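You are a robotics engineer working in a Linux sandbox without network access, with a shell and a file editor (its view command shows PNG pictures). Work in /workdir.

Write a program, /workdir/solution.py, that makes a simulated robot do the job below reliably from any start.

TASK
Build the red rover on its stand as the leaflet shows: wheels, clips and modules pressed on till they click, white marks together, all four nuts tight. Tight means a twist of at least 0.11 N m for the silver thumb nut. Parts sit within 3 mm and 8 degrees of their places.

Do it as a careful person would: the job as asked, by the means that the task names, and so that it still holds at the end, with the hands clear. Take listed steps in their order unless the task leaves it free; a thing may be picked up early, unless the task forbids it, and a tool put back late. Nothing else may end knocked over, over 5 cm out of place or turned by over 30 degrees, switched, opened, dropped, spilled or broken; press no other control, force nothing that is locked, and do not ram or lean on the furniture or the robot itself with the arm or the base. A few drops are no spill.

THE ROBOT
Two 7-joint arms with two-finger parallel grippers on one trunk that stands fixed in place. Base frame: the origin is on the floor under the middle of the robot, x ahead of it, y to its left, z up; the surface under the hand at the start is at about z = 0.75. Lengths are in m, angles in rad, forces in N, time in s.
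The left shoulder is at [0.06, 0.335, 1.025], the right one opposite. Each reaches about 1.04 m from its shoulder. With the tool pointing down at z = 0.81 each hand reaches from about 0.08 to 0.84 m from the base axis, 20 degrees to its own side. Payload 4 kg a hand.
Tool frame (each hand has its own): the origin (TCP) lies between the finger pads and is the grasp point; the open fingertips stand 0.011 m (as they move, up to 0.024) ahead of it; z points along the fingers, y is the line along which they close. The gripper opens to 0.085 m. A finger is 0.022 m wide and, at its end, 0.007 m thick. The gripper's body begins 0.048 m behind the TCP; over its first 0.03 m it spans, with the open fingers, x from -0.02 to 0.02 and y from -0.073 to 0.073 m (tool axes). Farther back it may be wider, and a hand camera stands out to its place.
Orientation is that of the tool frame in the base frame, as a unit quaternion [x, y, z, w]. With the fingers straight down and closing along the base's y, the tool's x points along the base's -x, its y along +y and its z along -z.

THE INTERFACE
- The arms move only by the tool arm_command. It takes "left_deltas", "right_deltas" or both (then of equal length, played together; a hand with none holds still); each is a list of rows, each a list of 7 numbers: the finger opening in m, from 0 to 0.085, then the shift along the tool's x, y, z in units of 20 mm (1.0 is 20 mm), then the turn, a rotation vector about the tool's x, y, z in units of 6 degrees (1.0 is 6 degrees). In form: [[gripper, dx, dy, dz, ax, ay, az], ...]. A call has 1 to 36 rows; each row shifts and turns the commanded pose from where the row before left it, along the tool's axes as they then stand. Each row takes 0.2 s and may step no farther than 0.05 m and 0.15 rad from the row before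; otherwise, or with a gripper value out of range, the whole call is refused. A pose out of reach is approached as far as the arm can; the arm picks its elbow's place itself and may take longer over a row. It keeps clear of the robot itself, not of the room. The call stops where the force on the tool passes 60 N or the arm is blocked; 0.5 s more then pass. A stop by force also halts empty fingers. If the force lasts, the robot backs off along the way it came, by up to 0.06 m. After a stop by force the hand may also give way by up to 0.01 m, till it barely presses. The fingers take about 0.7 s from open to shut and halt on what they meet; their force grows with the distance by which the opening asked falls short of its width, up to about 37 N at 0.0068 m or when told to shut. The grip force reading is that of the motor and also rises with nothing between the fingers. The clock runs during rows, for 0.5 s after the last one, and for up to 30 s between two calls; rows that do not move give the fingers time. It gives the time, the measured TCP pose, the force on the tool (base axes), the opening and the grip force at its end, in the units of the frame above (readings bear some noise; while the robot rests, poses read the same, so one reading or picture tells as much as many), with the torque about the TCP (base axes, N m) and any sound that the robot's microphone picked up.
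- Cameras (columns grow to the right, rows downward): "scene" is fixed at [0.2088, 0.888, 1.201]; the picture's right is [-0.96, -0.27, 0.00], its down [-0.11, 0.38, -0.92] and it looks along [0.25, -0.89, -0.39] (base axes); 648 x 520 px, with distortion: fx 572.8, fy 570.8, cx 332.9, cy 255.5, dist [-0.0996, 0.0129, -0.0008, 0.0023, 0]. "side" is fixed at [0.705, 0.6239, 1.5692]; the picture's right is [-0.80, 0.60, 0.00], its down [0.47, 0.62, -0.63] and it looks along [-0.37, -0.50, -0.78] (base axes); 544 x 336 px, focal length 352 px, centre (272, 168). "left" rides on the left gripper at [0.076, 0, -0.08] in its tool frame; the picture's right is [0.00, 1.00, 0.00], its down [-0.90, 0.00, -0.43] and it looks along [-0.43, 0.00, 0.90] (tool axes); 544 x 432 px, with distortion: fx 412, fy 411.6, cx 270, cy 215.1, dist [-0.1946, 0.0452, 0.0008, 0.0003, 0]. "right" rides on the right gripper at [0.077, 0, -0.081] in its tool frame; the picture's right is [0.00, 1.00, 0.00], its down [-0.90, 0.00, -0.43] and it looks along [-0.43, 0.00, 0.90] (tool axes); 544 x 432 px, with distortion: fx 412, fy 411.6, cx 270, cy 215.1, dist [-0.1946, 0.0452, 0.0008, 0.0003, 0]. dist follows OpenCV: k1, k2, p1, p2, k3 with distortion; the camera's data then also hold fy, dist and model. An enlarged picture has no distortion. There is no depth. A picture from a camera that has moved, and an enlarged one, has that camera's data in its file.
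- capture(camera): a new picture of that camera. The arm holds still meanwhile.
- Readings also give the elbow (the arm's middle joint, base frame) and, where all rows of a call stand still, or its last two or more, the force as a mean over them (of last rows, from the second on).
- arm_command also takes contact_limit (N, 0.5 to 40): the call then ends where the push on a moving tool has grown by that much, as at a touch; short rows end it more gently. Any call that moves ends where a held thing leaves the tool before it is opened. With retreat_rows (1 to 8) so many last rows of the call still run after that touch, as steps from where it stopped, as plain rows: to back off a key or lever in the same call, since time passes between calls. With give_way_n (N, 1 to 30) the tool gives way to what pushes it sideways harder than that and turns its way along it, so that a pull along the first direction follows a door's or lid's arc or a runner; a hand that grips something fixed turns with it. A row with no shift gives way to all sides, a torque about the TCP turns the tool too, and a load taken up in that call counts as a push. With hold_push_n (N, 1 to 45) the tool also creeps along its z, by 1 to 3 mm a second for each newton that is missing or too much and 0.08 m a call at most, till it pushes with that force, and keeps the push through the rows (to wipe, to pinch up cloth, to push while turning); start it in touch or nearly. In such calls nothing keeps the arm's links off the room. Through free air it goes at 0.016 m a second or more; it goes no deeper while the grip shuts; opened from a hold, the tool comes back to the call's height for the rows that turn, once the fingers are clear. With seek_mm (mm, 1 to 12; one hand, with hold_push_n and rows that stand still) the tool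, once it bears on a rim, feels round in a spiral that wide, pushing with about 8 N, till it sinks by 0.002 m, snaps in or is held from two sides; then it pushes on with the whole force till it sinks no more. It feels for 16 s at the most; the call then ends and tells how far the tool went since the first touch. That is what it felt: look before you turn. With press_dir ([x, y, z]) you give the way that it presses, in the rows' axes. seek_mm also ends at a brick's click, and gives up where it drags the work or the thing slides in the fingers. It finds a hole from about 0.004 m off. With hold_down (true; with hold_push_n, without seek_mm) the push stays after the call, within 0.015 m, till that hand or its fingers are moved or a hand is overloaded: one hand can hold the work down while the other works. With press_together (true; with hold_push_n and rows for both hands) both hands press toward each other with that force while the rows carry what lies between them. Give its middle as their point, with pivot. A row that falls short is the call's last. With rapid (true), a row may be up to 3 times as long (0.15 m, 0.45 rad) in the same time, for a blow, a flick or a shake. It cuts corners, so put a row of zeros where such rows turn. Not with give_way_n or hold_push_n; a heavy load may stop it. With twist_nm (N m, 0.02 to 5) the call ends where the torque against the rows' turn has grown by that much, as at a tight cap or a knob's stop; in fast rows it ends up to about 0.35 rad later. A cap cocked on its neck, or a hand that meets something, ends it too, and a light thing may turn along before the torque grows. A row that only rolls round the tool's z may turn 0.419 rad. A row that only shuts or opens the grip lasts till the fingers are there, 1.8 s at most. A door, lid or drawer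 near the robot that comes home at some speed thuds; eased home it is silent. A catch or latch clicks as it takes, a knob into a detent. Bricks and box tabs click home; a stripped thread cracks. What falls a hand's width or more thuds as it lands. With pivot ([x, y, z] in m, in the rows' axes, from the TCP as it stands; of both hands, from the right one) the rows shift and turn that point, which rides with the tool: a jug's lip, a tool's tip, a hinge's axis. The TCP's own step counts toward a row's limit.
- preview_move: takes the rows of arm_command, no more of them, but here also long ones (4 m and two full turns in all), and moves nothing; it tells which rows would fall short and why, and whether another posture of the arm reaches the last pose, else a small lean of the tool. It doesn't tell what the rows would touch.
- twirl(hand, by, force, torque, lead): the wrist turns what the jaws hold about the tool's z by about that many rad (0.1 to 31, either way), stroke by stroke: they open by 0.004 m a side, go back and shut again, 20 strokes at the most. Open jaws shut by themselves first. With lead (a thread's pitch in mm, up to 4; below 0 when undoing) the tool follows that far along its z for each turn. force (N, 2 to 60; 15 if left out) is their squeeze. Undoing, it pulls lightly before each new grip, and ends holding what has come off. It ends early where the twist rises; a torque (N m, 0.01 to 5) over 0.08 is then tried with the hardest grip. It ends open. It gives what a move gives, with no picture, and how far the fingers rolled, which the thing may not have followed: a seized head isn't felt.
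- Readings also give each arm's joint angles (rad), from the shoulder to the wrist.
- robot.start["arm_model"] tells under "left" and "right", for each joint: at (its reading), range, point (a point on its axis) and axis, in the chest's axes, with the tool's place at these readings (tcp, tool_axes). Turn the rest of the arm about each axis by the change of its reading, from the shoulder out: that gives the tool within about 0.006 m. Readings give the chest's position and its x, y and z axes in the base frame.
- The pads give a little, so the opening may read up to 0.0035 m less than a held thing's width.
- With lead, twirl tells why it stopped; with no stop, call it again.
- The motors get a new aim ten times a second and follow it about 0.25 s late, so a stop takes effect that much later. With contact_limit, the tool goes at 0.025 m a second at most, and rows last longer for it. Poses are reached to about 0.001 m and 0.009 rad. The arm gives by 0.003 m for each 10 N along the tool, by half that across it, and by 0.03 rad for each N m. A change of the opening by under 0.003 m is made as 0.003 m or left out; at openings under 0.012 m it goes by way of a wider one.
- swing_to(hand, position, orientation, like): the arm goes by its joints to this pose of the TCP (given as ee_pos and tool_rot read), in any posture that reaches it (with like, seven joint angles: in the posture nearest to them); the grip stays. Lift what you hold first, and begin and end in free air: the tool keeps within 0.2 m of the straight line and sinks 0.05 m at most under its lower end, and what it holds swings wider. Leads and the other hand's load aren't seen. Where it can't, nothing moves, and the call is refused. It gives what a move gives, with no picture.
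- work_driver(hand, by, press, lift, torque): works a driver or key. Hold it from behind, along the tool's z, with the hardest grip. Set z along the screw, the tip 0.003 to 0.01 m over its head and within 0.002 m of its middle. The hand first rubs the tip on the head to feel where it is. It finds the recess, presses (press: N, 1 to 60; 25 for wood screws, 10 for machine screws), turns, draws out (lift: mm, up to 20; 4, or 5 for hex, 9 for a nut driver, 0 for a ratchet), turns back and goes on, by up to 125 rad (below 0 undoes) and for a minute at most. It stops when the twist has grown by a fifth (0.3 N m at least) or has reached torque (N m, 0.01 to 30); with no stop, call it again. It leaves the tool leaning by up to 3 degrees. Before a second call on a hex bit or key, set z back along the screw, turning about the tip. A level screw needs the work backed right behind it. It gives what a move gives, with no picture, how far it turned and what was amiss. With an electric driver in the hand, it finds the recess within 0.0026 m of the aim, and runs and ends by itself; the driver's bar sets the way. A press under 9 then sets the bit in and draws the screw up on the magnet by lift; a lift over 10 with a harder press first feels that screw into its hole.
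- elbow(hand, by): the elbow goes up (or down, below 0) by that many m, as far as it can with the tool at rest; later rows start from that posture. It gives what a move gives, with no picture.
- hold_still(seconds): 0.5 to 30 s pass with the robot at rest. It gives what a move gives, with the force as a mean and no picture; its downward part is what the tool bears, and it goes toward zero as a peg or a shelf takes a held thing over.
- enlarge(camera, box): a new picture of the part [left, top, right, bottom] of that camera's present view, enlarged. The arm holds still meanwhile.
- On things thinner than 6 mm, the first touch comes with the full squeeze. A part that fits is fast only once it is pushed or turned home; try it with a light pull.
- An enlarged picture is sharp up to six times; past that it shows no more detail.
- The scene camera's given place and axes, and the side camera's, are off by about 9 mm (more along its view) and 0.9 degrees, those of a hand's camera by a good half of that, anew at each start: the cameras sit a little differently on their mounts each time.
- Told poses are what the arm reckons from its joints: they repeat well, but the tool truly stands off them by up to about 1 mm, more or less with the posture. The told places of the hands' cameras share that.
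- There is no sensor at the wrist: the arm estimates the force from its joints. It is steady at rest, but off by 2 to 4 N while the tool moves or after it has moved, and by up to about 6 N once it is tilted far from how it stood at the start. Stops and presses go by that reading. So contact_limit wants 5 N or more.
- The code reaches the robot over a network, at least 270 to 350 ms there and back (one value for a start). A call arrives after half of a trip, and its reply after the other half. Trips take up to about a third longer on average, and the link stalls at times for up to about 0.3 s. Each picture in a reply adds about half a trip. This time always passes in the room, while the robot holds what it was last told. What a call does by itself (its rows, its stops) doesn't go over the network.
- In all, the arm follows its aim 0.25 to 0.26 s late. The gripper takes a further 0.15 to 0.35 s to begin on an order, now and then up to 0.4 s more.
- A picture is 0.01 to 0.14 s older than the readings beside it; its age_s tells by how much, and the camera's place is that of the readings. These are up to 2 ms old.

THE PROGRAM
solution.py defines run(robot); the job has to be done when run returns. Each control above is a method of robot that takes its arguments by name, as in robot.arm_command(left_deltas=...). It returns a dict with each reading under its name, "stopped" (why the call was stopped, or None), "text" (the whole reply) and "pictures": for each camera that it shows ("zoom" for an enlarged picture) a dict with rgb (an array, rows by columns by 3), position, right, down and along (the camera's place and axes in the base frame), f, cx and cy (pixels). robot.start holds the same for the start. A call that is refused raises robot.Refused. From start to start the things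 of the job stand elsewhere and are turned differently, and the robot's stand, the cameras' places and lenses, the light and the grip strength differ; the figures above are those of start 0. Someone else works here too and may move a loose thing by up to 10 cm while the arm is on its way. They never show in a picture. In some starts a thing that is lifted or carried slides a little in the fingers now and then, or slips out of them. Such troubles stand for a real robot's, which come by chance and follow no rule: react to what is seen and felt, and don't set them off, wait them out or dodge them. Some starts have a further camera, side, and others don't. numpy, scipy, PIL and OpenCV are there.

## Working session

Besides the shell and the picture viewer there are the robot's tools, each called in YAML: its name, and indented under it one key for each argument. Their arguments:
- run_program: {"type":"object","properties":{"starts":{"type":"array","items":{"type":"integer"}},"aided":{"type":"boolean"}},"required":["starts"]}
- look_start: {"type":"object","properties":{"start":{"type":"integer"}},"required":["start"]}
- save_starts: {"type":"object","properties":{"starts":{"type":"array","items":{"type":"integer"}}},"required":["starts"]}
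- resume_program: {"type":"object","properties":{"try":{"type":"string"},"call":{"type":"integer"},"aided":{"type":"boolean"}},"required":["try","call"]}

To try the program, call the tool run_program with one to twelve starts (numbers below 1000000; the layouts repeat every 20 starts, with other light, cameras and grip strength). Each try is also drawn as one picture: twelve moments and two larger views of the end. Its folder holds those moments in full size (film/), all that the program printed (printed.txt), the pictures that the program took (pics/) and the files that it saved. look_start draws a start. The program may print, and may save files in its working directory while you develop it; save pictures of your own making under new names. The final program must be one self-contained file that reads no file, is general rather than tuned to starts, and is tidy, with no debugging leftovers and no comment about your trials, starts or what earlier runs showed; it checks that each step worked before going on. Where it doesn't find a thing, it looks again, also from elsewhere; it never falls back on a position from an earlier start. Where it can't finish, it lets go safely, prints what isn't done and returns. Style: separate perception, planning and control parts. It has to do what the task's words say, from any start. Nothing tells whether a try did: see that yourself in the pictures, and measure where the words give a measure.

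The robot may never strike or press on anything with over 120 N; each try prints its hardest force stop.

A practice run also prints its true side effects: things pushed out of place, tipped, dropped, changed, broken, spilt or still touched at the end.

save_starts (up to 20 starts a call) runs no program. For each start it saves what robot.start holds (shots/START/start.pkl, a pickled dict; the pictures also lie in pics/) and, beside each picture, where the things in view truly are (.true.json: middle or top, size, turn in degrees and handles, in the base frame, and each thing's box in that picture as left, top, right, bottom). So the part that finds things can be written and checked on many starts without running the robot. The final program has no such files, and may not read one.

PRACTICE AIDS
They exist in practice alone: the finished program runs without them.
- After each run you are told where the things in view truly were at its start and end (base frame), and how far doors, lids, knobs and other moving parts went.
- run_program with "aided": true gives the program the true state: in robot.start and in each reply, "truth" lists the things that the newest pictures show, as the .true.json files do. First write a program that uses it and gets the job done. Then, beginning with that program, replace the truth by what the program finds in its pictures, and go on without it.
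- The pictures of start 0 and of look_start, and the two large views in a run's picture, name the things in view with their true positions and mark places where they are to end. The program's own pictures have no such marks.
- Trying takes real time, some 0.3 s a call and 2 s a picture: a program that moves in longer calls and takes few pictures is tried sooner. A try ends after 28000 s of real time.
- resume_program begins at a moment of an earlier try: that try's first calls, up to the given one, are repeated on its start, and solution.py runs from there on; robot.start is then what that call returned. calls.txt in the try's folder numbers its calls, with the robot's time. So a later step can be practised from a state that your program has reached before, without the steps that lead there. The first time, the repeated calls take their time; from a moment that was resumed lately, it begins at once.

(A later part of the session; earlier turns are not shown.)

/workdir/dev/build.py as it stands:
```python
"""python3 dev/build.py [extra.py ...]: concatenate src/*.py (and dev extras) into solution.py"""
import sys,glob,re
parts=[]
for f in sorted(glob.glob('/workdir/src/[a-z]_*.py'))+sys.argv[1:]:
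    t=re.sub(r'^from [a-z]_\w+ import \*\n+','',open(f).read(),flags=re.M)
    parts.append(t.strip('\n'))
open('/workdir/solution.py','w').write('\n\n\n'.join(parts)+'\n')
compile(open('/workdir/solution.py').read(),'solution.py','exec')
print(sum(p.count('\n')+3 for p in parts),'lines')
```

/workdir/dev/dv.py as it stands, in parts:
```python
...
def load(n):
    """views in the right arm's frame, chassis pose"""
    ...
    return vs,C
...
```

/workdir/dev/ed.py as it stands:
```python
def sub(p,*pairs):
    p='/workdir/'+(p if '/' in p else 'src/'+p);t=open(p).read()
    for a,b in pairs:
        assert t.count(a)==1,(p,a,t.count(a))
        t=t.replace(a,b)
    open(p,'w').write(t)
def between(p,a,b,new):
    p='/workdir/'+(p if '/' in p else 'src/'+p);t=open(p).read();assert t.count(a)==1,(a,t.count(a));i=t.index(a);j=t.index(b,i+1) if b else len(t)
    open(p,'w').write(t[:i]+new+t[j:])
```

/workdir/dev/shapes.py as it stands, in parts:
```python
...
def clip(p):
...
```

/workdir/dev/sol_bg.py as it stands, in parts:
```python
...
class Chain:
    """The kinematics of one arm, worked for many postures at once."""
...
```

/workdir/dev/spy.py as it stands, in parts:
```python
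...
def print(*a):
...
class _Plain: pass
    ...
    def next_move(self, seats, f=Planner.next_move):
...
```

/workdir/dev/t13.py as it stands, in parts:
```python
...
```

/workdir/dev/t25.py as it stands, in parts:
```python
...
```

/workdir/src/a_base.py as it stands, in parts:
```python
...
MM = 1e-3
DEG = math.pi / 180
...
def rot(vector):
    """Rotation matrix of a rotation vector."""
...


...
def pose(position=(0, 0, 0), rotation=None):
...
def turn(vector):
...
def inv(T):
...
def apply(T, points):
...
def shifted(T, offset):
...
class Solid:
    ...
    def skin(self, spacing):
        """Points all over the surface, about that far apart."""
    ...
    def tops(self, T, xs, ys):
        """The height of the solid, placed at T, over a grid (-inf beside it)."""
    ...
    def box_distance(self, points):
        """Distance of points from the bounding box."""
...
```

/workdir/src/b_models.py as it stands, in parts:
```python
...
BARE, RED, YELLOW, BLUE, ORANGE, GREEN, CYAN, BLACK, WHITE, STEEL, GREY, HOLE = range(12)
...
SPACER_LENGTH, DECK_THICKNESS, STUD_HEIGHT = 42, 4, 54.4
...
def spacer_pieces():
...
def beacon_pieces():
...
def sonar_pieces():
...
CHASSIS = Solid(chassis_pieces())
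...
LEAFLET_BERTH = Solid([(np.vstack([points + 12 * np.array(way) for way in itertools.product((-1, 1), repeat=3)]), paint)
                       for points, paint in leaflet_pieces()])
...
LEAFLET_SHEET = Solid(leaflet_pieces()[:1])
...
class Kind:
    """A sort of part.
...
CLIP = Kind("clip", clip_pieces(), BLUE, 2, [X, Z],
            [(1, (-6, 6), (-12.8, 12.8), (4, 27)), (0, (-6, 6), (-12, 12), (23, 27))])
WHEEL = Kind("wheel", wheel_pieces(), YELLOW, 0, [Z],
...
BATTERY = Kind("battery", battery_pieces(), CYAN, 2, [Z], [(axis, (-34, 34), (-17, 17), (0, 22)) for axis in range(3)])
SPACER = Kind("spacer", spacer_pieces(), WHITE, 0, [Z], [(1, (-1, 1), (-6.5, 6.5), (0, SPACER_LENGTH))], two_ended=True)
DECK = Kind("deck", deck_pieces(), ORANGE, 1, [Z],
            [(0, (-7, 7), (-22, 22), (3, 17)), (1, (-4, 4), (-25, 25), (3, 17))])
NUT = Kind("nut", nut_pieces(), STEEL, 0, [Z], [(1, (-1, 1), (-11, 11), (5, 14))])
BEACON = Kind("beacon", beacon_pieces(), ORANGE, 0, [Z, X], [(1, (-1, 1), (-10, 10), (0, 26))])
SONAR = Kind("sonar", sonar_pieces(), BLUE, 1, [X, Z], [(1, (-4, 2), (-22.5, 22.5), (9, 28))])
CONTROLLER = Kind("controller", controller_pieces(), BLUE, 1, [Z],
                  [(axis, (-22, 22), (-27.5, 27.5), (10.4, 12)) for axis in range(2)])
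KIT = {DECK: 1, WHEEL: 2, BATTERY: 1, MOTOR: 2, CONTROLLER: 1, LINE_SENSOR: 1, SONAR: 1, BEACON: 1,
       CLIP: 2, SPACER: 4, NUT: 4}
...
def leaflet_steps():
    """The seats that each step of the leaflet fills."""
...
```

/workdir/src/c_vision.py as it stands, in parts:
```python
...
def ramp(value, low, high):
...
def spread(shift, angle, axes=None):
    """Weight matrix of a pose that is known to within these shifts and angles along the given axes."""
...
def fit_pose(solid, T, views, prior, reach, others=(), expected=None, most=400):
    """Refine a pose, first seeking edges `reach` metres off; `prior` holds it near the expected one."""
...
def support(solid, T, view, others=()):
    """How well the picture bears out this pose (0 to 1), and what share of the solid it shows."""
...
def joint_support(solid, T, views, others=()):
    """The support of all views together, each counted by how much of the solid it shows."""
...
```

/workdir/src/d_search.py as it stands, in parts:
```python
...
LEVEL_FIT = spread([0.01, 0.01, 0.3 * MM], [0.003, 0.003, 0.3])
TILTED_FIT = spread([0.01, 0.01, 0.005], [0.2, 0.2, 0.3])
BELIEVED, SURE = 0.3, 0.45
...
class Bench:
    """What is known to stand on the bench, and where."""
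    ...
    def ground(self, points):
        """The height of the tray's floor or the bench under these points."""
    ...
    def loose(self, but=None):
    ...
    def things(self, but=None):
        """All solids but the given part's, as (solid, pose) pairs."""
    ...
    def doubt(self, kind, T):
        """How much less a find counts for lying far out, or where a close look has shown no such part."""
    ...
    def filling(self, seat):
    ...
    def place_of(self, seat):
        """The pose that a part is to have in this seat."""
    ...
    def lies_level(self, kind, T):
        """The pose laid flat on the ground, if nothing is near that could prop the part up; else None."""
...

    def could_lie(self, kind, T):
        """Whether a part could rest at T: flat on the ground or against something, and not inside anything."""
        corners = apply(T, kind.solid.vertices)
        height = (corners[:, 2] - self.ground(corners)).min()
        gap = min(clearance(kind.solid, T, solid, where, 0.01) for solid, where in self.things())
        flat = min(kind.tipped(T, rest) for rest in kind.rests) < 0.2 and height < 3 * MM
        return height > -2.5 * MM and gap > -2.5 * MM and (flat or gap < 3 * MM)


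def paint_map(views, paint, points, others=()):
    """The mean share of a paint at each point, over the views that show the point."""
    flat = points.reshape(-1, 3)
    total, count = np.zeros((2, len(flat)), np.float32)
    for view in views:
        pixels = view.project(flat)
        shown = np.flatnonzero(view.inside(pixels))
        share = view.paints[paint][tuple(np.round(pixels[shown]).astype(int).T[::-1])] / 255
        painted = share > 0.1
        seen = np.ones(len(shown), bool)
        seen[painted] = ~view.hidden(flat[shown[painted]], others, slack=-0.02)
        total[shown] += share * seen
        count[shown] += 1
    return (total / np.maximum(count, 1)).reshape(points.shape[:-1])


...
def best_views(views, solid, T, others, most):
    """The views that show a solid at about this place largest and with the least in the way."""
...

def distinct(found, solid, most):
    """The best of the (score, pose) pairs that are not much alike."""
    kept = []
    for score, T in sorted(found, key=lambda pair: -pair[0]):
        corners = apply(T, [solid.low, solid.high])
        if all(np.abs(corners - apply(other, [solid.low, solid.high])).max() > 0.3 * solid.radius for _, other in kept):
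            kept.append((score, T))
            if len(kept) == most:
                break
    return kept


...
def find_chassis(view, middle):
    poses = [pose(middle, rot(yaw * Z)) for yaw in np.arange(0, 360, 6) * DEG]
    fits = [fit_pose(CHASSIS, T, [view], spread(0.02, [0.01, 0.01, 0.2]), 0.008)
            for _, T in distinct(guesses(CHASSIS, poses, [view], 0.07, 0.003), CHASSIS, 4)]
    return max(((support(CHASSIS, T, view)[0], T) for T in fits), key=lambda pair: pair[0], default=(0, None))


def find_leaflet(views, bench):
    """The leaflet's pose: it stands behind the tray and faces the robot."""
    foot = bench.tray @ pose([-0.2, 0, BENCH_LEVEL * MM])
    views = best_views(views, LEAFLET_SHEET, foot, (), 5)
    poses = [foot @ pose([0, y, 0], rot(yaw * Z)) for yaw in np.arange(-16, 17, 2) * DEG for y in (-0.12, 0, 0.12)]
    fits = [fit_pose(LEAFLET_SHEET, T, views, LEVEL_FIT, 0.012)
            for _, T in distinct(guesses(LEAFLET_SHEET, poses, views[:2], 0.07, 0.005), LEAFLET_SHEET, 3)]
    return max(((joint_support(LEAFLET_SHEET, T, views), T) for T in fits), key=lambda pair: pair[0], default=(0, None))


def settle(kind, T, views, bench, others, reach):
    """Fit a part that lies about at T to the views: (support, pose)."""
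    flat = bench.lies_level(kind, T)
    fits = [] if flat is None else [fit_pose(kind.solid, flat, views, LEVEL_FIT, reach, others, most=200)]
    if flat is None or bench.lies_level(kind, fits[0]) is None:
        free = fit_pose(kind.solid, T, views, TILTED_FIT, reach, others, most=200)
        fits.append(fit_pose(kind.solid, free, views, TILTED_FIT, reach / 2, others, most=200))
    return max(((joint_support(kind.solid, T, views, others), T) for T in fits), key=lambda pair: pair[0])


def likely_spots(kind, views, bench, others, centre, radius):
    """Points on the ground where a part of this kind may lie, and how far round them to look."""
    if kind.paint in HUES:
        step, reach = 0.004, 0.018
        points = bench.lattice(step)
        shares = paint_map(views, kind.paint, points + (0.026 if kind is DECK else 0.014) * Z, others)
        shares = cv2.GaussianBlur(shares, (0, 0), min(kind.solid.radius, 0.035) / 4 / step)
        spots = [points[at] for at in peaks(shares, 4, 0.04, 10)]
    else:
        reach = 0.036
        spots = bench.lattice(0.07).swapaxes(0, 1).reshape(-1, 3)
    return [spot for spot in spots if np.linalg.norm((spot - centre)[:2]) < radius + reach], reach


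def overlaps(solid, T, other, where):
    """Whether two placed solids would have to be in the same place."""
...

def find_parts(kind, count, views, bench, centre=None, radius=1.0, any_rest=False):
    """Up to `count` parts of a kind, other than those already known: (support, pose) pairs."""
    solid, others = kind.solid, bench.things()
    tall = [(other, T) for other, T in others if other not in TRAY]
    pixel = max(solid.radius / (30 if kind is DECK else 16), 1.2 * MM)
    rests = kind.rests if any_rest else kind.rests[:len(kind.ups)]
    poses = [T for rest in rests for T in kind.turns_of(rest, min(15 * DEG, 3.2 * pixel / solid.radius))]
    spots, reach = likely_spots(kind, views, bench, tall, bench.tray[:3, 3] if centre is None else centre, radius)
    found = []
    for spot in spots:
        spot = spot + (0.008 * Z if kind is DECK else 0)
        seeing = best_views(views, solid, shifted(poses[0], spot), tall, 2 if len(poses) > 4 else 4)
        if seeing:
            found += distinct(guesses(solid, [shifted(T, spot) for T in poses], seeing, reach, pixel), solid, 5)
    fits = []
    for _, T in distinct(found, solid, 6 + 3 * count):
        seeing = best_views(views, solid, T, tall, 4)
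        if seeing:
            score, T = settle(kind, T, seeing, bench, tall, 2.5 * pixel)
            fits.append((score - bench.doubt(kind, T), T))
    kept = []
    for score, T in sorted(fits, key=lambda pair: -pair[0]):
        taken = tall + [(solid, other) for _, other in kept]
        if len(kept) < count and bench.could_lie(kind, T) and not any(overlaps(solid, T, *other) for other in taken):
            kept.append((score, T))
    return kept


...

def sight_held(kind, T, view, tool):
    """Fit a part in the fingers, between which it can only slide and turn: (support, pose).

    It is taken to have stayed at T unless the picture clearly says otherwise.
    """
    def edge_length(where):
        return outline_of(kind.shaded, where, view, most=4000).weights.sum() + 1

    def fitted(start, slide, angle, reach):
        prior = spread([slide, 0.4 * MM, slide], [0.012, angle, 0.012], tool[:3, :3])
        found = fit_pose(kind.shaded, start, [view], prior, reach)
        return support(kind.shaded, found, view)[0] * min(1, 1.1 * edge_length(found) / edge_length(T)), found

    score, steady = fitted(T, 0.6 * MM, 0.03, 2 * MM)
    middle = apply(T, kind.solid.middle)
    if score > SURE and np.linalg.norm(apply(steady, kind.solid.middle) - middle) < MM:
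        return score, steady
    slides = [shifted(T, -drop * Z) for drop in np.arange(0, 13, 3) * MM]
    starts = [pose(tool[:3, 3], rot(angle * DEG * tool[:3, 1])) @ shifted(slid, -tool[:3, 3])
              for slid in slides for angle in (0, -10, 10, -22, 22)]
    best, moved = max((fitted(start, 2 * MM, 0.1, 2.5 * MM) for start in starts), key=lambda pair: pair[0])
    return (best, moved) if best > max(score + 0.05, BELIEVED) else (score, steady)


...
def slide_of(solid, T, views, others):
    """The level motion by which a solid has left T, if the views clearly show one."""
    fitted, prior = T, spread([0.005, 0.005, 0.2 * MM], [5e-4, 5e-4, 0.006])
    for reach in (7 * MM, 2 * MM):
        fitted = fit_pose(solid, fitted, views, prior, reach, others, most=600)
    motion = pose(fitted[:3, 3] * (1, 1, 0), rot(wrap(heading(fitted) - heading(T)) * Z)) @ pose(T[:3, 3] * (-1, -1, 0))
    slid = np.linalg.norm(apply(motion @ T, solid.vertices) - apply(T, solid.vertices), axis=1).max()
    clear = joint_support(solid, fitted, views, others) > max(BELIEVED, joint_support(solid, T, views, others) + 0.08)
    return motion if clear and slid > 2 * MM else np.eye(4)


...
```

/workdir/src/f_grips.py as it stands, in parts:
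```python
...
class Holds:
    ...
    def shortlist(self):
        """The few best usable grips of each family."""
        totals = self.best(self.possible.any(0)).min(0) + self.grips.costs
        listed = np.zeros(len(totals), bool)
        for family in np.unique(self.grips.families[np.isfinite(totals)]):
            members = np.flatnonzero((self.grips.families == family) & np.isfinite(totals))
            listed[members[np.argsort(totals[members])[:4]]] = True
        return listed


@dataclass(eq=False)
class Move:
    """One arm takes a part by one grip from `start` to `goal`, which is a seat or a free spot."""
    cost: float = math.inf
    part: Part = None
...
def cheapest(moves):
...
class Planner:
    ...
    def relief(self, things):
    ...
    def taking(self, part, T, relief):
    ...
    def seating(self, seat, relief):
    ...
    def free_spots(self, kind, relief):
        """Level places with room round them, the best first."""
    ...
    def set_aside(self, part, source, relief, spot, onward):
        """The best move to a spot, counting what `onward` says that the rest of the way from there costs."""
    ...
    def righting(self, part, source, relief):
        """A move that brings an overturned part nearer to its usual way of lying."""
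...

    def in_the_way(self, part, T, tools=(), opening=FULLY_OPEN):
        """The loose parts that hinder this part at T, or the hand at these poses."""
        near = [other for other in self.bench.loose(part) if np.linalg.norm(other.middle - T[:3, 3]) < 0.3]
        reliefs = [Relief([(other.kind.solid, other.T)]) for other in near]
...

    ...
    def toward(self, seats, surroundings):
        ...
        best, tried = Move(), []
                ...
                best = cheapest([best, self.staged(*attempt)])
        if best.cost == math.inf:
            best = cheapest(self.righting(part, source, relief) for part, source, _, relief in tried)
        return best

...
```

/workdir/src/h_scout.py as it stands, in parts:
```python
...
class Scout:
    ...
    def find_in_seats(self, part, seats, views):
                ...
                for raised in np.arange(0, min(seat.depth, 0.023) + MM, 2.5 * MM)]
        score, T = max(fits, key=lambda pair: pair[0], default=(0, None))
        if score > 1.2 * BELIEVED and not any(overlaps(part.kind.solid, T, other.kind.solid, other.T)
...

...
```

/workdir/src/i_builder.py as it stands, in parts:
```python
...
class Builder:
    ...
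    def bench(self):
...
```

View /workdir/view/a.png

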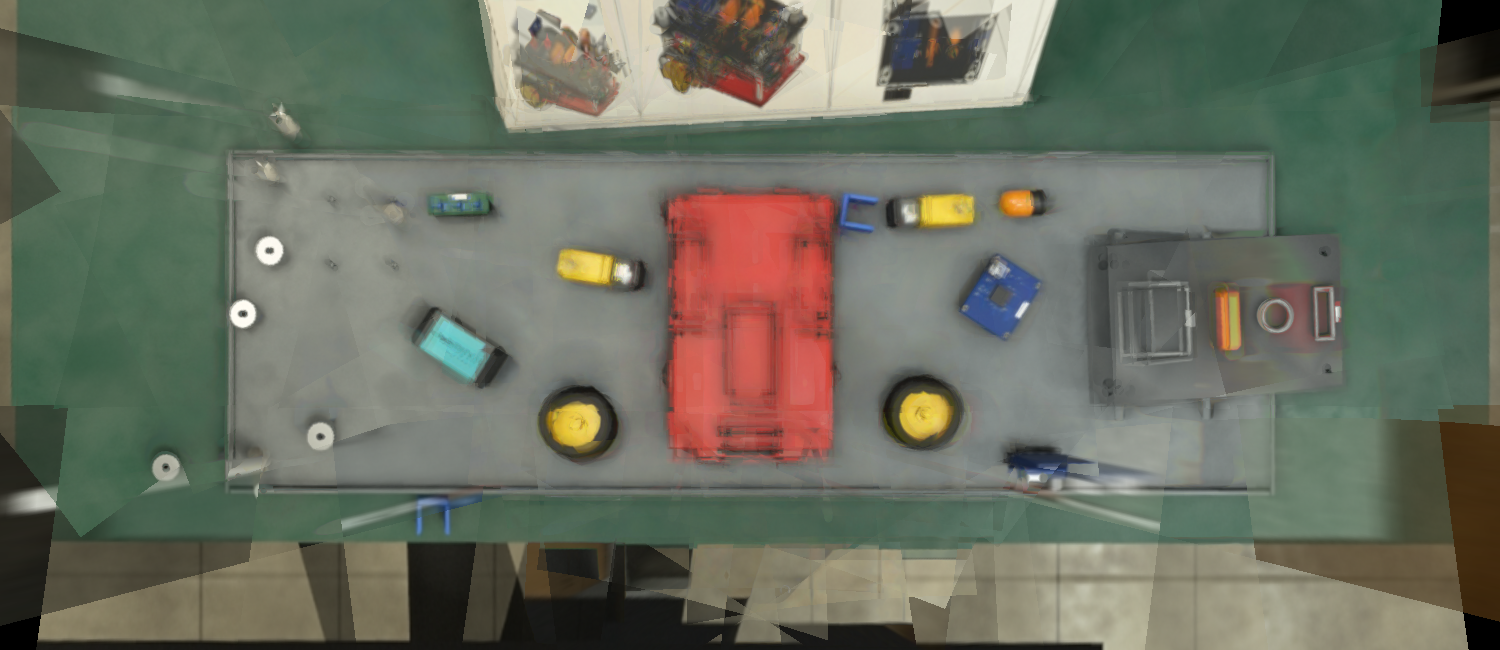

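```bash
cd /workdir/dev; export OMP_NUM_THREADS=1; python3 - <<'E'
from ed import *
between('d_search.py','''    def could_lie(self, kind, T):''','''def paint_map''','''
class Terrain:
    """The height of the ground and the other things on a millimetre grid round a part that lies about at T."""

    TIPS = [rot(angle * DEG * Z) @ X for angle in range(0, 360, 20)]

    def __init__(self, solid, T, bench, others):
        middle, reach = apply(T, solid.middle), solid.radius + 8 * MM
        self.solid, self.corner = solid, middle[:2] - reach
        xs, ys = (np.arange(low, low + 2 * reach, MM) for low in self.corner)
        self.heights = np.float32(bench.ground(np.stack(np.meshgrid(xs, ys, 0, indexing="ij"), -1)[:, :, 0]))
        for other, where in others:
            if other.box_distance(apply(inv(where), [middle]))[0] < reach:
                self.heights = np.maximum(self.heights, other.tops(where, xs, ys))
        self.cloud = solid.skin(max(2 * MM, solid.radius / 25))

    def least_height(self, points, heights):
        cells = np.clip(np.round((points[..., :2] - self.corner) / MM).astype(int), 0, np.array(heights.shape) - 1)
        return (points[..., 2] - heights[cells[..., 0], cells[..., 1]]).min(-1)

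    def let_down(self, T):
        """The pose in which the part comes to rest from T."""
        middle, R = apply(T, self.solid.middle), T[:3, :3]
        for step in np.repeat([5, 2.5, 1], 4) * DEG:
            turns = np.array([R] + [rot(step * axis) @ R for axis in self.TIPS])
            falls = self.least_height(middle + (self.cloud - self.solid.middle) @ turns.transpose(0, 2, 1), self.heights)
            R = turns[np.argmax(falls - 1e-5 * (np.arange(len(turns)) > 0))]
        return pose(middle - falls.max() * Z - R @ self.solid.middle, R)

    def misfit(self, T):
        """How far the part would float or be sunk in at T."""
        points, window = apply(T, self.cloud), np.ones((5, 5))
        return max(0, self.least_height(points, cv2.dilate(self.heights, window)),
                   -self.least_height(points, cv2.erode(self.heights, window)))


''')
between('d_search.py','''def settle(kind''','''def likely_spots''','''def settle(kind, T, views, bench, others, reach):
    """Fit a part that lies about at T to the views: (support, pose)."""
    def fitted(start, prior, *reaches):
        for length in reaches:
            start = fit_pose(kind.solid, start, views, prior, length, others, most=200)
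        return start

    flat = bench.lies_level(kind, T)
    fits = [] if flat is None else [fitted(flat, LEVEL_FIT, reach)]
    if fits and bench.lies_level(kind, fits[0]) is not None:
        return joint_support(kind.solid, fits[0], views, others), fits[0]
    terrain = Terrain(kind.solid, T, bench, bench.things())
    fits += [fitted(start, TILTED_FIT, reach, reach / 2) for start in (T, terrain.let_down(T))]
    return best_of((joint_support(kind.solid, T, views, others) - 0.3 * ramp(terrain.misfit(T), 3 * MM, 7 * MM), T)
                   for T in fits)


def beside(T):
    """Poses round T, for a fit that may have stuck next to the true one."""
    return [shifted(T, rot(angle * DEG * Z) @ X * 4 * MM) for angle in range(0, 360, 60)]


''')
between('d_search.py','''    fits = []
    for _, T in distinct(found, solid, 6 + 3 * count):''','''def sight_held''','''
    def judged(T):
        seeing = best_views(views, solid, T, tall, 4)
        score, T = settle(kind, T, seeing, bench, tall, 2.5 * pixel) if seeing else (0, T)
        return score - bench.doubt(kind, T), T

    fits, kept, candidates = [], [], distinct(found, solid, 12 + 12 * count)
    while candidates and (len(kept) < count or kept[-1][0] < SURE):
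        fits += [judged(T) for _, T in candidates[:6 + 2 * count]]
        kept, candidates = apart(fits, solid, tall, count), candidates[6 + 2 * count:]
    return apart(fits + [judged(start) for _, T in kept for start in beside(T)], solid, tall, count)


def sight(kind, T, view, bench, others):
    """Fit a part that should lie at T, or else the other way round, to a close picture: (support, pose)."""
    def fitted(start):
        flat = bench.lies_level(kind, start)
        prior = spread(1.5 * MM, 0.06) if flat is None else spread([3 * MM, 3 * MM, 0.5 * MM], [0.003, 0.003, 0.1])
        found = fit_pose(kind.solid, start if flat is None else flat, [view], prior, 3 * MM, others)
        return support(kind.solid, found, view, others)[0], found

    score, found = fitted(T)
    rivals = [found, *beside(T), *([found @ turn(math.pi * Z)] if kind.fold == 1 and found[2, 2] > 0.9 else [])]
    rival, elsewhere = best_of(map(fitted, rivals))
    return (rival, elsewhere) if rival > score + 0.02 else (score, found)


''')
sub('d_search.py',
('''def find_parts(kind''','''def apart(fits, solid, others, most):
    """The best of the (score, pose) pairs that overlap neither each other nor the other things."""
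    kept = []
    for score, T in sorted(fits, key=lambda pair: -pair[0]):
        taken = others + [(solid, other) for _, other in kept]
        if len(kept) < most and not any(overlaps(solid, T, *other) for other in taken):
            kept.append((score, T))
    return kept


def find_parts(kind'''),
('''def distinct(found''','''def best_of(fits):
    """The (score, pose) pair with the highest score."""
    return max(fits, key=lambda pair: pair[0], default=(0, None))


def distinct(found'''),
('max(((support(CHASSIS, T, view)[0], T) for T in fits), key=lambda pair: pair[0], default=(0, None))','best_of((support(CHASSIS, T, view)[0], T) for T in fits)'),
('max(((joint_support(LEAFLET_SHEET, T, views), T) for T in fits), key=lambda pair: pair[0], default=(0, None))','best_of((joint_support(LEAFLET_SHEET, T, views), T) for T in fits)'),
('max((fitted(start, 2 * MM, 0.1, 2.5 * MM) for start in starts), key=lambda pair: pair[0])','best_of(fitted(start, 2 * MM, 0.1, 2.5 * MM) for start in starts)'),
('spread([0.005, 0.005, 0.2 * MM], [5e-4, 5e-4, 0.006])','spread([0.005, 0.005, 0.8 * MM], [0.002, 0.002, 0.006])'))
sub('h_scout.py',('max(fits, key=lambda pair: pair[0], default=(0, None))','best_of(fits)'))
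E
cd ..; python3 dev/build.py; cd dev; (python3 t25.py 021_start1{1,2,3,4,5,6} 0 4 5 6 > /tmp/a.txt 2>&1 &  python3 t25.py 021_start1{7,8,9} 021_start2{1,2,3} 7 8 9 10 > /tmp/b.txt 2>&1; wait); cat /tmp/a.txt /tmp/b.txt
```

```text
2377 lines
Still running in the background as job /tmp/bash_jobs.1000/2e61e075fa95 (pid 6763).
```

```bash
cat /tmp/a.txt /tmp/b.txt
```

```text
11  dec 39/t6 whe 75 72 bat 60 mot 60 58 con 52 lin 50 son 45 bea 69 cli 68 66 spa 69 66 66 63 nut 54 52 52 49 66s
12  dec 43/t6 whe 75 72 bat 55 mot 58 55 con 49 lin 60/t3 son 49 bea 65 cli 69 65 spa 63 63 61 59 nut 51 50/t6 50/t5 48 64s
13  dec 40/t7 whe 73 68 bat 60 mot 62 54 con 49 lin 60 son 57 bea 68 cli 72 71 spa 73 68 67 61 nut 53 52 51/t3 49/t21 54s
14  dec 44/t8 whe 75 75 bat 60 mot 60 55 con 51 lin 56 son 52/t7 bea 74 cli 72 65 spa 70 69 68 62 nut 55 53/t3 52 49 67s
15  dec 39/t8 whe 74 71 bat 63 mot 56 54/t2 con 49 lin 57 son 52 bea 58 cli 63/t13 62 spa 67 67 62 62 nut 55/t4 53 51/t3 48 68s
16  dec 48/t8 whe 74 72 bat 56 mot 61 55 con 56 lin 49 son 46/t4 bea 71 cli 74 63 spa 70 66 66 64 nut 51 49/t3 48 48/t19 66s
0  dec 48/t6 whe 75 71 bat 45 mot 54 50!e2 con 55 lin 44 son 51 bea 66 cli 68/t12 67/t13 spa 68 65 63 62 nut 50!e2/t5 48 43 42 67s
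4  dec 39/t6 whe 74 63 bat 68 mot 58 57 con 51 lin 55 son 47 bea 70 cli 68 55/t13 spa 70 68 65 57 nut 56!e2 54 53 48 63s
5  dec 45/t7 whe 75 74 bat 54 mot 61 60 con 60 lin 49 son 46 bea 69 cli 69 66 spa 63 60 57/t3 48 nut 54 51/t5 51 47 57s
6  dec 44/t7 whe 76 70 bat 54 mot 57 53 con 57 lin 58 son 53 bea 63 cli 69 67 spa 68 67 64 59 nut 55 55 51 48 68s
17  dec 47/t8 whe 77 73 bat 59 mot 63 52 con 47 lin 48 son 59 bea 69 cli 66 66 spa 68 65 64!e2 63 nut 54 51 50 49 54s
18  dec 46/t8 whe 75 74 bat 62 mot 62 57 con 52 lin 56 son 52/t4 bea 61 cli 71 65/t12 spa 73 71 68 67 nut 55 54 53 50 60s
19  dec 46/t8 whe 75 69 bat 54 mot 60 59 con 55 lin 54 son 57/t6 bea 63 cli 65/t12 57/t2 spa 65 64 63 62 nut 56 52 51 48!e2 56s
21  dec 44/t8 whe 75 74 bat 54 mot 58 55 con 52 lin 53 son 57/t2 bea 67 cli 68 61 spa 61 61 56 55 nut 50/t3 48 48 48 64s
22  dec 44 whe 76 71 bat 53 mot 63 55 con 55 lin 47 son 61 bea 67 cli 65 65 spa 61 61 56 53 nut 49 49 47 46 70s
23  dec 39/t7 whe 78 75 bat 61 mot 59 50 con 49 lin 52 son 47 bea 71 cli 70/t12 69 spa 69 63 61 58 nut 53 52 51 50 71s
7  dec 44/t7 whe 78 74 bat 65 mot 60 55 con 51 lin 57 son 51 bea 75 cli 71 64 spa 76 75 73 67 nut 59 56 56!e2/t11 52 63s
8  dec 43/t8 whe 76 74 bat 69 mot 61 61 con 49 lin 56 son 59 bea 69 cli 76 71 spa 73 73 67 64 nut 55/t22 55 52/t3 49!e3/t22 66s
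9  dec 41/t8 whe 75 75 bat 61 mot 60 60 con 49 lin 53 son 60 bea 66 cli 73/t12 68/t13 spa 73 72 67 65 nut 55 55/t2 53 48 66s
10  dec 42 whe 78 66 bat 54 mot 57 56 con 56 lin 50 son 57 bea 67 cli 69 68 spa 71 61 60 53 nut 52/t4 50 48 47 66s
```

```bash
cd /workdir/dev; export OMP_NUM_THREADS=1; python3 - <<'E'
from ed import *
sub('b_models.py',
('''SPACER = Kind("spacer", spacer_pieces(), WHITE, 0, [Z], [(1, (-1, 1), (-6.5, 6.5), (0, SPACER_LENGTH))], two_ended=True)''',
'''SPACER = Kind("spacer", spacer_pieces(), WHITE, 0, [Z],
              [(1, (-1, 1), (-6.5, 6.5), (0, SPACER_LENGTH)), (2, (-5, 5), (-4, 4), (0, SPACER_LENGTH))], two_ended=True)'''),
('''BEACON = Kind("beacon", beacon_pieces(), ORANGE, 0, [Z, X], [(1, (-1, 1), (-10, 10), (0, 26))])
SONAR = Kind("sonar", sonar_pieces(), BLUE, 1, [X, Z], [(1, (-4, 2), (-22.5, 22.5), (9, 28))])
''','''BEACON = Kind("beacon", beacon_pieces(), ORANGE, 0, [Z, X],
              [(1, (-1, 1), (-10, 10), (0, 26)), (2, (-2, 2), (-2, 2), (0, 33.7))])
SONAR = Kind("sonar", sonar_pieces(), BLUE, 1, [X, Z],
             [(1, (-4, 2), (-22.5, 22.5), (9, 28)), (0, (-5, 12), (-9, 9), (13, 25)), (2, (-4, 2), (-17, 17), (0, 29))])
'''))
E
cd ..; python3 dev/build.py; cd dev; cat > t15.py <<'E'
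"""offline planning of the whole build on the detected poses"""
from dv import *
def bench_of(n):
    F=pickle.load(open(f'/workdir/dev/seen{n}.pkl','rb'));b=Bench(F[-1])
    for p,T in zip(b.parts,F): p.T=T
    b.leaflet=F[-2]
    st=pickle.load(open(f'/workdir/shots/{n%20}/start.pkl','rb'))
    chains=[Chain(st['arm_model'][s],pose(st['chest position'],np.transpose(st['chest axes']))) for s in('right','left')]
    return b,chains
def tl(T): return '%.0f'%(math.acos(min(1,-T[2,2]))/DEG)+('^' if T[2,0]>.1 else 'v' if T[2,0]<-.1 else '')
def fill(b,P,step,out,brief=True):
    for k in range(12):
        seats=[s for s in step if not b.filling(s)]
        if not seats: return True
        t=time.time();m=P.next_move(seats)
        if m.cost==math.inf:
            out.append('FAIL '+seats[0].kind.name)
            p=next(p for p in b.loose() if p.kind is seats[0].kind);p.T,p.seat=b.place_of(seats[0]),seats[0];continue
        if not brief or m.cost>4.5 or not m.seat: out.append(f"{m.part.kind.name[:5]}{'' if m.seat else '*'} {'RL'[m.hand]} {m.cost:.1f} w{m.width/MM:.0f} {tl(m.start@m.grip)}>{tl(m.goal@m.grip)}"+(f" ({time.time()-t:.0f}s)" if time.time()-t>8 else ''))
        m.part.T,m.part.seat=(b.place_of(m.seat) if m.seat else m.goal),m.seat
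    out.append('LOOP')
if __name__=='__main__':
  for n in map(int,sys.argv[1:]):
    b,chains=bench_of(n);P=Planner(b,chains);out=[];t0=time.time()
    for step in leaflet_steps(): fill(b,P,step,out)
    print(n,'%.0fs'%(time.time()-t0),' | '.join(out),flush=True)
  import resource;print('peak',resource.getrusage(resource.RUSAGE_SELF).ru_maxrss/1e3)
E
(python3 t15.py 11 12 13 14 15 16 0 4 5 6 > /tmp/a.txt 2>&1 &  python3 t15.py 17 18 19 21 22 23 7 8 9 10 > /tmp/b.txt 2>&1; wait); cat /tmp/a.txt /tmp/b.txt
```

```text
2380 lines
11 54s motor L 5.3 w65 45v>45^ | motor* R 7.5 w65 0>0 (14s) | clip R 5.0 w26 45^>45v | clip* L 7.9 w26 0>0 | clip L 4.5 w26 45^>45v | sonar* R 8.0 w45 30v>60^
12 57s motor* R 7.5 w65 0>0 | clip* R 8.0 w26 30v>60^ (21s) | clip* R 8.2 w26 0>0 | clip L 4.8 w26 45^>45v | sonar* R 7.4 w45 30v>60^
13 53s motor R 4.7 w65 30^>60v | motor* R 7.5 w22 0>0 (16s) | clip L 4.8 w26 45^>45v | clip* R 8.6 w26 0>0 | clip L 4.8 w26 45^>45v | nut* R 6.4 w22 14>15v | FAIL sonar
14 41s motor R 4.5 w65 30v>60^ | motor L 6.8 w65 60^>30v | clip* R 7.4 w26 45^>45v (12s) | clip* R 8.7 w26 1>0 | clip L 5.0 w26 45^>45v | nut* L 5.2 w22 3>0
15 38s motor L 5.0 w65 32v>60^ | motor* L 5.9 w65 45^>45v | clip* R 7.3 w26 30v>60^ | nut* L 4.8 w22 3>0 | nut* L 4.6 w22 0>0 | sonar* R 8.1 w45 30v>60^
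16 22s motor R 4.7 w65 45^>45v | clip R 6.2 w26 45^>45v | FAIL clip | beaco R 5.0 w20 45v>45^ | FAIL sonar
0 41s motor R 4.7 w65 45^>45v | motor* L 7.9 w65 0>0 (13s) | sonar* R 7.4 w45 30v>60^
4 56s motor* L 7.4 w22 0>0 (11s) | clip* L 8.2 w26 0>0 | nut* L 5.1 w22 14v>15v | sonar* L 8.6 w45 30v>60^ (17s)
5 49s motor* R 7.5 w22 0>0 | clip* R 7.1 w26 30v>60^ (13s) | clip* R 9.5 w26 0>0 | clip L 4.8 w26 45^>45v | nut* L 5.1 w22 15^>15^ | nut* L 5.1 w22 15^>15^ | sonar L 7.0 w45 30^>60v
6 60s motor L 4.6 w65 45^>45v | motor* R 7.5 w22 0>0 | clip* R 9.6 w26 31v>60^ | FAIL clip | contr* R 3.9 w44 0>0 | nut* L 6.3 w22 15v>15v | beaco* R 8.4 w20 0>0 (10s) | FAIL sonar
peak 191.98
17 47s motor* R 7.5 w65 0>0 (11s) | clip* L 6.9 w26 30v>60^ | clip* R 8.6 w26 0>0 | beaco R 5.3 w20 30v>60^
18 44s motor R 6.1 w65 46^>45v | motor* R 7.4 w22 0>0 | clip* L 7.2 w26 45v>45^ | beaco* R 5.2 w20 15^>15^ | nut* L 4.6 w22 0>0 | FAIL sonar
19 32s motor L 6.2 w65 60^>30v | motor* L 5.7 w65 30v>60^ | clip* L 10.2 w26 2>0
21 25s motor R 4.8 w65 45v>45^ | clip R 6.8 w26 45v>45^ | clip* L 6.9 w26 30v>60^
22 30s motor* L 6.3 w65 60^>30v | clip* L 8.0 w26 1>0 | clip L 4.6 w26 45^>45v | nut* R 4.9 w22 17^>15^ | beaco L 4.6 w20 30^>60v
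23 35s motor L 4.9 w65 30^>60v | motor* R 7.4 w22 0>0 | clip L 6.7 w26 45v>45^ | beaco* R 5.5 w34 15v>0 | sonar* L 8.5 w45 31v>60^ (10s)
7 49s motor R 5.6 w65 30v>60^ | motor* R 7.5 w22 0>0 | clip* R 8.2 w26 0>0 (20s) | clip L 4.7 w26 45^>45v | clip* R 12.2 w26 30v>30v | clip L 5.2 w26 45^>45v
8 52s motor L 4.6 w65 45^>45v | motor* R 7.6 w22 15v>15v (15s) | clip R 6.6 w26 45^>45v | clip* R 9.6 w26 0>0 | clip L 4.9 w26 60^>30v | sonar* R 5.8 w45 15^>15^ | nut* L 5.6 w22 9>15^ | sonar* L 9.6 w29 60^>38v (8s)
9 28s motor R 5.1 w65 30v>60^ | motor R 7.1 w65 30v>60^ | sonar* R 11.6 w29 60^>38v
10 61s motor R 4.9 w65 30^>60v | motor* R 7.2 w65 30v>60^ | clip L 4.7 w26 45^>45v | clip* L 8.1 w26 30v>60^ | nut* L 5.2 w22 15v>15v | nut* L 4.8 w22 15v>15v | beaco* R 8.2 w34 15^>0 (26s)
peak 208.556
```

```bash
cd /workdir/dev; export OMP_NUM_THREADS=1; cat > t28.py <<'E'
from t15 import *
np.set_printoptions(precision=1)
for n,name in [(13,'sonar'),(16,'sonar'),(6,'sonar'),(18,'sonar'),(16,'clip'),(6,'clip')]:
    b,chains=bench_of(n);P=Planner(b,chains);k=KINDS[name]
    for step in leaflet_steps():
        if step[0].kind is k: break
        for s in step:
            p=next(p for p in b.parts if p.kind is s.kind and not p.seat);p.T,p.seat=b.place_of(s),s
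    for p in b.loose():
        if p.kind is k:
            R=P.relief([*b.things(but=p),(LEAFLET_BERTH,b.leaflet)]);src=P.taking(p,p.T,R);sl=src.shortlist;tot=src.costs.min((0,1))+src.grips.costs
            L=inv(b.tray)@p.T
            print(n,name,'world',p.middle*1e3,'tray',apply(L,k.solid.middle)*1e3,'x',L[:3,0]*10,'z',L[:3,2]*10,'grips',sl.sum())
            seen=set()
            for g in np.flatnonzero(sl)[np.argsort(tot[sl])]:
                key=(round(src.grips.widths[g]*1e3),tuple(np.round(src.grips.poses[g][:3,2]*10)))
                if key not in seen: seen.add(key);print('     w',key[0],'dir',np.array(key[1]),'%.1f'%tot[g])
            tg=P.seating(step[0],R);print('   target',{(round(tg.grips.widths[g]*1e3),tuple(np.round(tg.grips.poses[g][:3,2]*10).astype(int).tolist())) for g in np.flatnonzero(tg.shortlist)})
E
python3 t28.py
```

```text
13 sonar world [ 434.4 -209.2  764.5] tray [-24.2 128.7 -16.8] x [-0.  0. 10.] z [-8.7  5.  -0. ] grips 16
     w 29 dir [-10.   0.   0.] 1.8
     w 29 dir [-10.   3.   0.] 3.0
     w 29 dir [-10.  -3.  -0.] 3.9
   target {(17, (0, 3, -10)), (17, (0, -5, -9)), (45, (-5, 0, -9)), (45, (-3, 0, -10)), (17, (0, 7, -7)), (17, (0, 0, -10)), (45, (0, 0, -10)), (17, (0, 5, -9)), (17, (0, 9, -5)), (17, (0, -3, -10))}
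16 sonar world [ 352.4 -438.3  758.2] tray [157.5 258.  -22.3] x [ 0.5  0.6 10. ] z [-9.9  1.3  0.4] grips 0
   target {(17, (0, 3, -10)), (45, (-5, 0, -9)), (45, (-3, 0, -10)), (17, (0, -5, -9)), (17, (0, 7, -7)), (45, (-7, 0, -7)), (17, (0, 0, -10)), (45, (0, 0, -10)), (17, (0, -9, -5)), (17, (0, -3, -10)), (17, (0, 5, -9)), (17, (0, 9, -5)), (17, (0, -7, -7))}
6 sonar world [ 328.7 -317.3  762.7] tray [ 82.2 236.8 -17.6] x [-0.1 -0.  10. ] z [-9.8  2.1 -0.1] grips 9
     w 45 dir [-10.   0.   0.] 3.0
     w 45 dir [-10.  -0.  -3.] 3.3
     w 45 dir [-10.   0.   3.] 3.9
   target {(17, (0, 3, -10)), (17, (0, -5, -9)), (45, (-5, 0, -9)), (45, (-3, 0, -10)), (17, (0, 7, -7)), (17, (0, 0, -10)), (45, (0, 0, -10)), (17, (0, 5, -9)), (17, (0, 9, -5)), (17, (0, -3, -10))}
18 sonar world [ 295.4 -336.9  758.5] tray [164.4 206.4 -21.7] x [ 0.7  0.  10. ] z [-8.7  4.9  0.6] grips 2
     w 29 dir [-10.   0.   0.] 5.2
   target {(17, (0, 3, -10)), (45, (-5, 0, -9)), (45, (-3, 0, -10)), (17, (0, -5, -9)), (17, (0, 7, -7)), (45, (-7, 0, -7)), (17, (0, 0, -10)), (45, (0, 0, -10)), (17, (0, -9, -5)), (17, (0, -3, -10)), (17, (0, 5, -9)), (17, (0, 9, -5)), (17, (0, -7, -7))}
16 clip world [ 445.7 -411.4  761. ] tray [ 64.2 231.  -19.5] x [-0.  0. 10.] z [-9.8 -2.2 -0. ] grips 64
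     w 26 dir [10.  0.  0.] 0.6
     w 26 dir [-10.   0.   0.] 0.6
     w 26 dir [10.  0. -3.] 1.0
     w 26 dir [-10.  -0.  -3.] 1.0
     w 26 dir [-9. -0. -5.] 1.3
     w 26 dir [ 9.  0. -5.] 1.3
     w 26 dir [-7. -0. -7.] 2.3
     w 26 dir [ 7.  0. -7.] 2.4
   target {(12, (0, -5, -9)), (12, (0, 7, -7)), (26, (-5, 0, -9)), (26, (-3, 0, -10)), (26, (-7, 0, -7)), (12, (0, 3, -10)), (26, (3, 0, -10)), (26, (5, 0, -9)), (12, (0, 5, -9)), (26, (0, 0, -10)), (26, (7, 0, -7)), (12, (0, -7, -7)), (12, (0, -3, -10))}
16 clip world [351.   25.8 756. ] tray [ 159.  -206.2  -24.2] x [-0.  0. 10.] z [ 1.1  9.9 -0. ] grips 0
   target {(12, (0, -5, -9)), (12, (0, 7, -7)), (26, (-5, 0, -9)), (26, (-3, 0, -10)), (26, (-7, 0, -7)), (12, (0, 3, -10)), (26, (3, 0, -10)), (26, (5, 0, -9)), (12, (0, 5, -9)), (26, (0, 0, -10)), (26, (7, 0, -7)), (12, (0, -7, -7)), (12, (0, -3, -10))}
6 clip world [498.7  10.6 761. ] tray [-87.5 -91.3 -19.5] x [-0. -0. 10.] z [9.1 4.1 0. ] grips 0
   target {(12, (0, -5, -9)), (12, (0, 7, -7)), (26, (-5, 0, -9)), (26, (-3, 0, -10)), (26, (-7, 0, -7)), (12, (0, 3, -10)), (26, (3, 0, -10)), (26, (5, 0, -9)), (12, (0, 5, -9)), (26, (0, 0, -10)), (26, (7, 0, -7)), (12, (0, -7, -7)), (12, (0, -3, -10))}
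6 clip world [252.  -91.5 754.3] tray [159.1  11.  -26. ] x [ 0.1 -0.2 10. ] z [ 4.1 -9.1 -0.2] grips 4
     w 26 dir [-9. -0. -5.] 4.6
     w 26 dir [ 9.  0. -5.] 4.6
   target {(12, (0, -5, -9)), (12, (0, 7, -7)), (26, (-5, 0, -9)), (26, (-3, 0, -10)), (26, (-7, 0, -7)), (12, (0, 3, -10)), (26, (3, 0, -10)), (26, (5, 0, -9)), (12, (0, 5, -9)), (26, (0, 0, -10)), (26, (7, 0, -7)), (12, (0, -7, -7)), (12, (0, -3, -10))}
```

```bash
cd /workdir/dev; export OMP_NUM_THREADS=1; python3 - <<'E'
from ed import *
sub('b_models.py',
('''[(1, (-4, 2), (-22.5, 22.5), (9, 28)), (0, (-5, 12), (-9, 9), (13, 25)), (2, (-4, 2), (-17, 17), (0, 29))])''',
'''[(1, (-4, 2), (-22.5, 22.5), (9, 28)), (1, (-4, 12), (-22, 22), (16, 22)),
              (0, (-5, 12), (-9, 9), (13, 25)), (2, (-4, 2), (-17, 17), (0, 29))])'''),
('''(0, (-6, 6), (-12, 12), (23, 27))])''','''(0, (-6, 6), (-12, 12), (23, 27)), (2, (-6, 6), (11, 12.8), (0, 28)),
             (2, (-6, 6), (-12.8, -11), (0, 28))])'''))
sub('d_search.py',
('''    fits += [fitted(start, TILTED_FIT, reach, reach / 2) for start in (T, terrain.let_down(T))]
    return best_of((joint_support(kind.solid, T, views, others) - 0.3 * ramp(terrain.misfit(T), 3 * MM, 7 * MM), T)
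                   for T in fits)
''','''    fits += [fitted(start, TILTED_FIT, reach, reach / 2) for start in (T, terrain.let_down(T))]
    doubts = [0.3 * ramp(terrain.misfit(T), 3 * MM, 7 * MM) + 0.04 * (T is not fits[0] or flat is None) for T in fits]
    return best_of((joint_support(kind.solid, T, views, others) - doubt, T) for T, doubt in zip(fits, doubts))
'''))
sub('f_grips.py',
('''            listed[members[np.argsort(totals[members])[:4]]] = True
        return listed
''','''            listed[members[np.argsort(totals[members])[:4]]] = True
        return listed

    @property
    def choice(self):
        """In how many ways the part can be held."""
        return len(np.unique(self.grips.families[self.shortlist]))
'''),
('''    def in_the_way(self''','''    def freeing(self, part, source, relief):
        """A move out of a tight place, to where the part can be gripped in more ways."""
        def onward(T):
            choice = self.taking(part, T, relief).choice
            return 40 / choice if choice > 1.2 * source.choice else math.inf

        return cheapest(self.set_aside(part, source, relief, spot, onward) for spot in self.free_spots(part.kind, relief)[:2])

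    def in_the_way(self'''),
('''        if best.cost == math.inf:
            best = cheapest(self.righting(part, source, relief) for part, source, _, relief in tried)
''','''        for last_resort in (self.righting, self.freeing):
            if best.cost == math.inf:
                best = cheapest(last_resort(part, source, relief) for part, source, _, relief in tried if source.choice)
'''))
E
cd ..; python3 dev/build.py; cd dev; (python3 t25.py 021_start16 >/tmp/a.txt; python3 t15.py 13 16 9 0 >> /tmp/a.txt 2>&1 ) &  (python3 t25.py 021_start18 >/tmp/b.txt; python3 t15.py 18 6 8 7 >> /tmp/b.txt 2>&1); wait; cat /tmp/a.txt /tmp/b.txt
```

```text
2396 lines
16  dec 44/t8 whe 74 72 bat 56 mot 61 55 con 56 lin 49 son 44 bea 71 cli 74 63 spa 70 66 66 64 nut 51 48 45/t3 44/t19 77s
13 58s motor R 4.7 w65 30^>60v | motor* R 7.5 w22 0>0 (17s) | clip L 4.8 w26 45^>45v | clip* R 8.6 w26 0>0 | clip L 4.8 w26 45^>45v | nut* R 6.4 w22 14>15v | sonar* R 6.0 w44 45v>45^
16 32s motor R 4.7 w65 45^>45v | clip R 6.2 w26 45^>45v | clip* R 8.5 w28 0>0 | clip L 5.1 w26 45^>45v | beaco R 5.0 w20 45v>45^ | sonar* R 6.3 w44 30v>60^
9 33s motor R 5.1 w65 30v>60^ | motor R 7.1 w65 30v>60^ | sonar* R 9.4 w29 0>0 (10s)
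0 41s motor R 4.7 w65 45^>45v | motor* L 7.9 w65 0>0 (15s) | sonar* R 5.3 w44 45v>45^
peak 190.628
18  dec 42/t8 whe 75 74 bat 62 mot 62 56 con 52 lin 56 son 50 bea 61 cli 71 61/t12 spa 71 69 68 67 nut 55 54 53 50 73s
18 50s motor R 6.1 w65 45^>45v | motor* R 7.4 w22 0>0 | clip* L 7.2 w26 45v>45^ | beaco* R 5.2 w20 15^>15^ | nut* L 4.6 w22 0>0 | sonar* L 7.9 w44 15v>15v (8s)
6 82s motor L 4.6 w65 45^>45v | motor* R 7.5 w22 0>0 | clip* L 8.1 w28 0>0 (29s) | clip* L 8.6 w28 1>0 | contr* R 3.9 w44 0>0 | nut* L 6.3 w22 15v>15v | beaco* R 8.4 w20 0>0 (11s) | sonar* R 5.5 w44 45v>45^
8 52s motor L 4.6 w65 45^>45v | motor* R 7.6 w22 15v>15v (16s) | clip R 6.6 w26 45^>45v | clip* R 9.6 w26 0>0 | clip L 4.9 w26 60^>30v | sonar* R 3.5 w44 15^>15^ | nut* L 5.6 w22 9>15^ | sonar* R 6.4 w44 15^>15^
7 75s motor R 5.6 w65 30v>60^ | motor* R 7.5 w22 0>0 | clip* R 8.2 w26 0>0 (40s) | clip L 4.7 w26 45^>45v | clip* R 9.8 w28 0>0 (8s) | clip L 5.0 w26 45^>45v
peak 208.1
```

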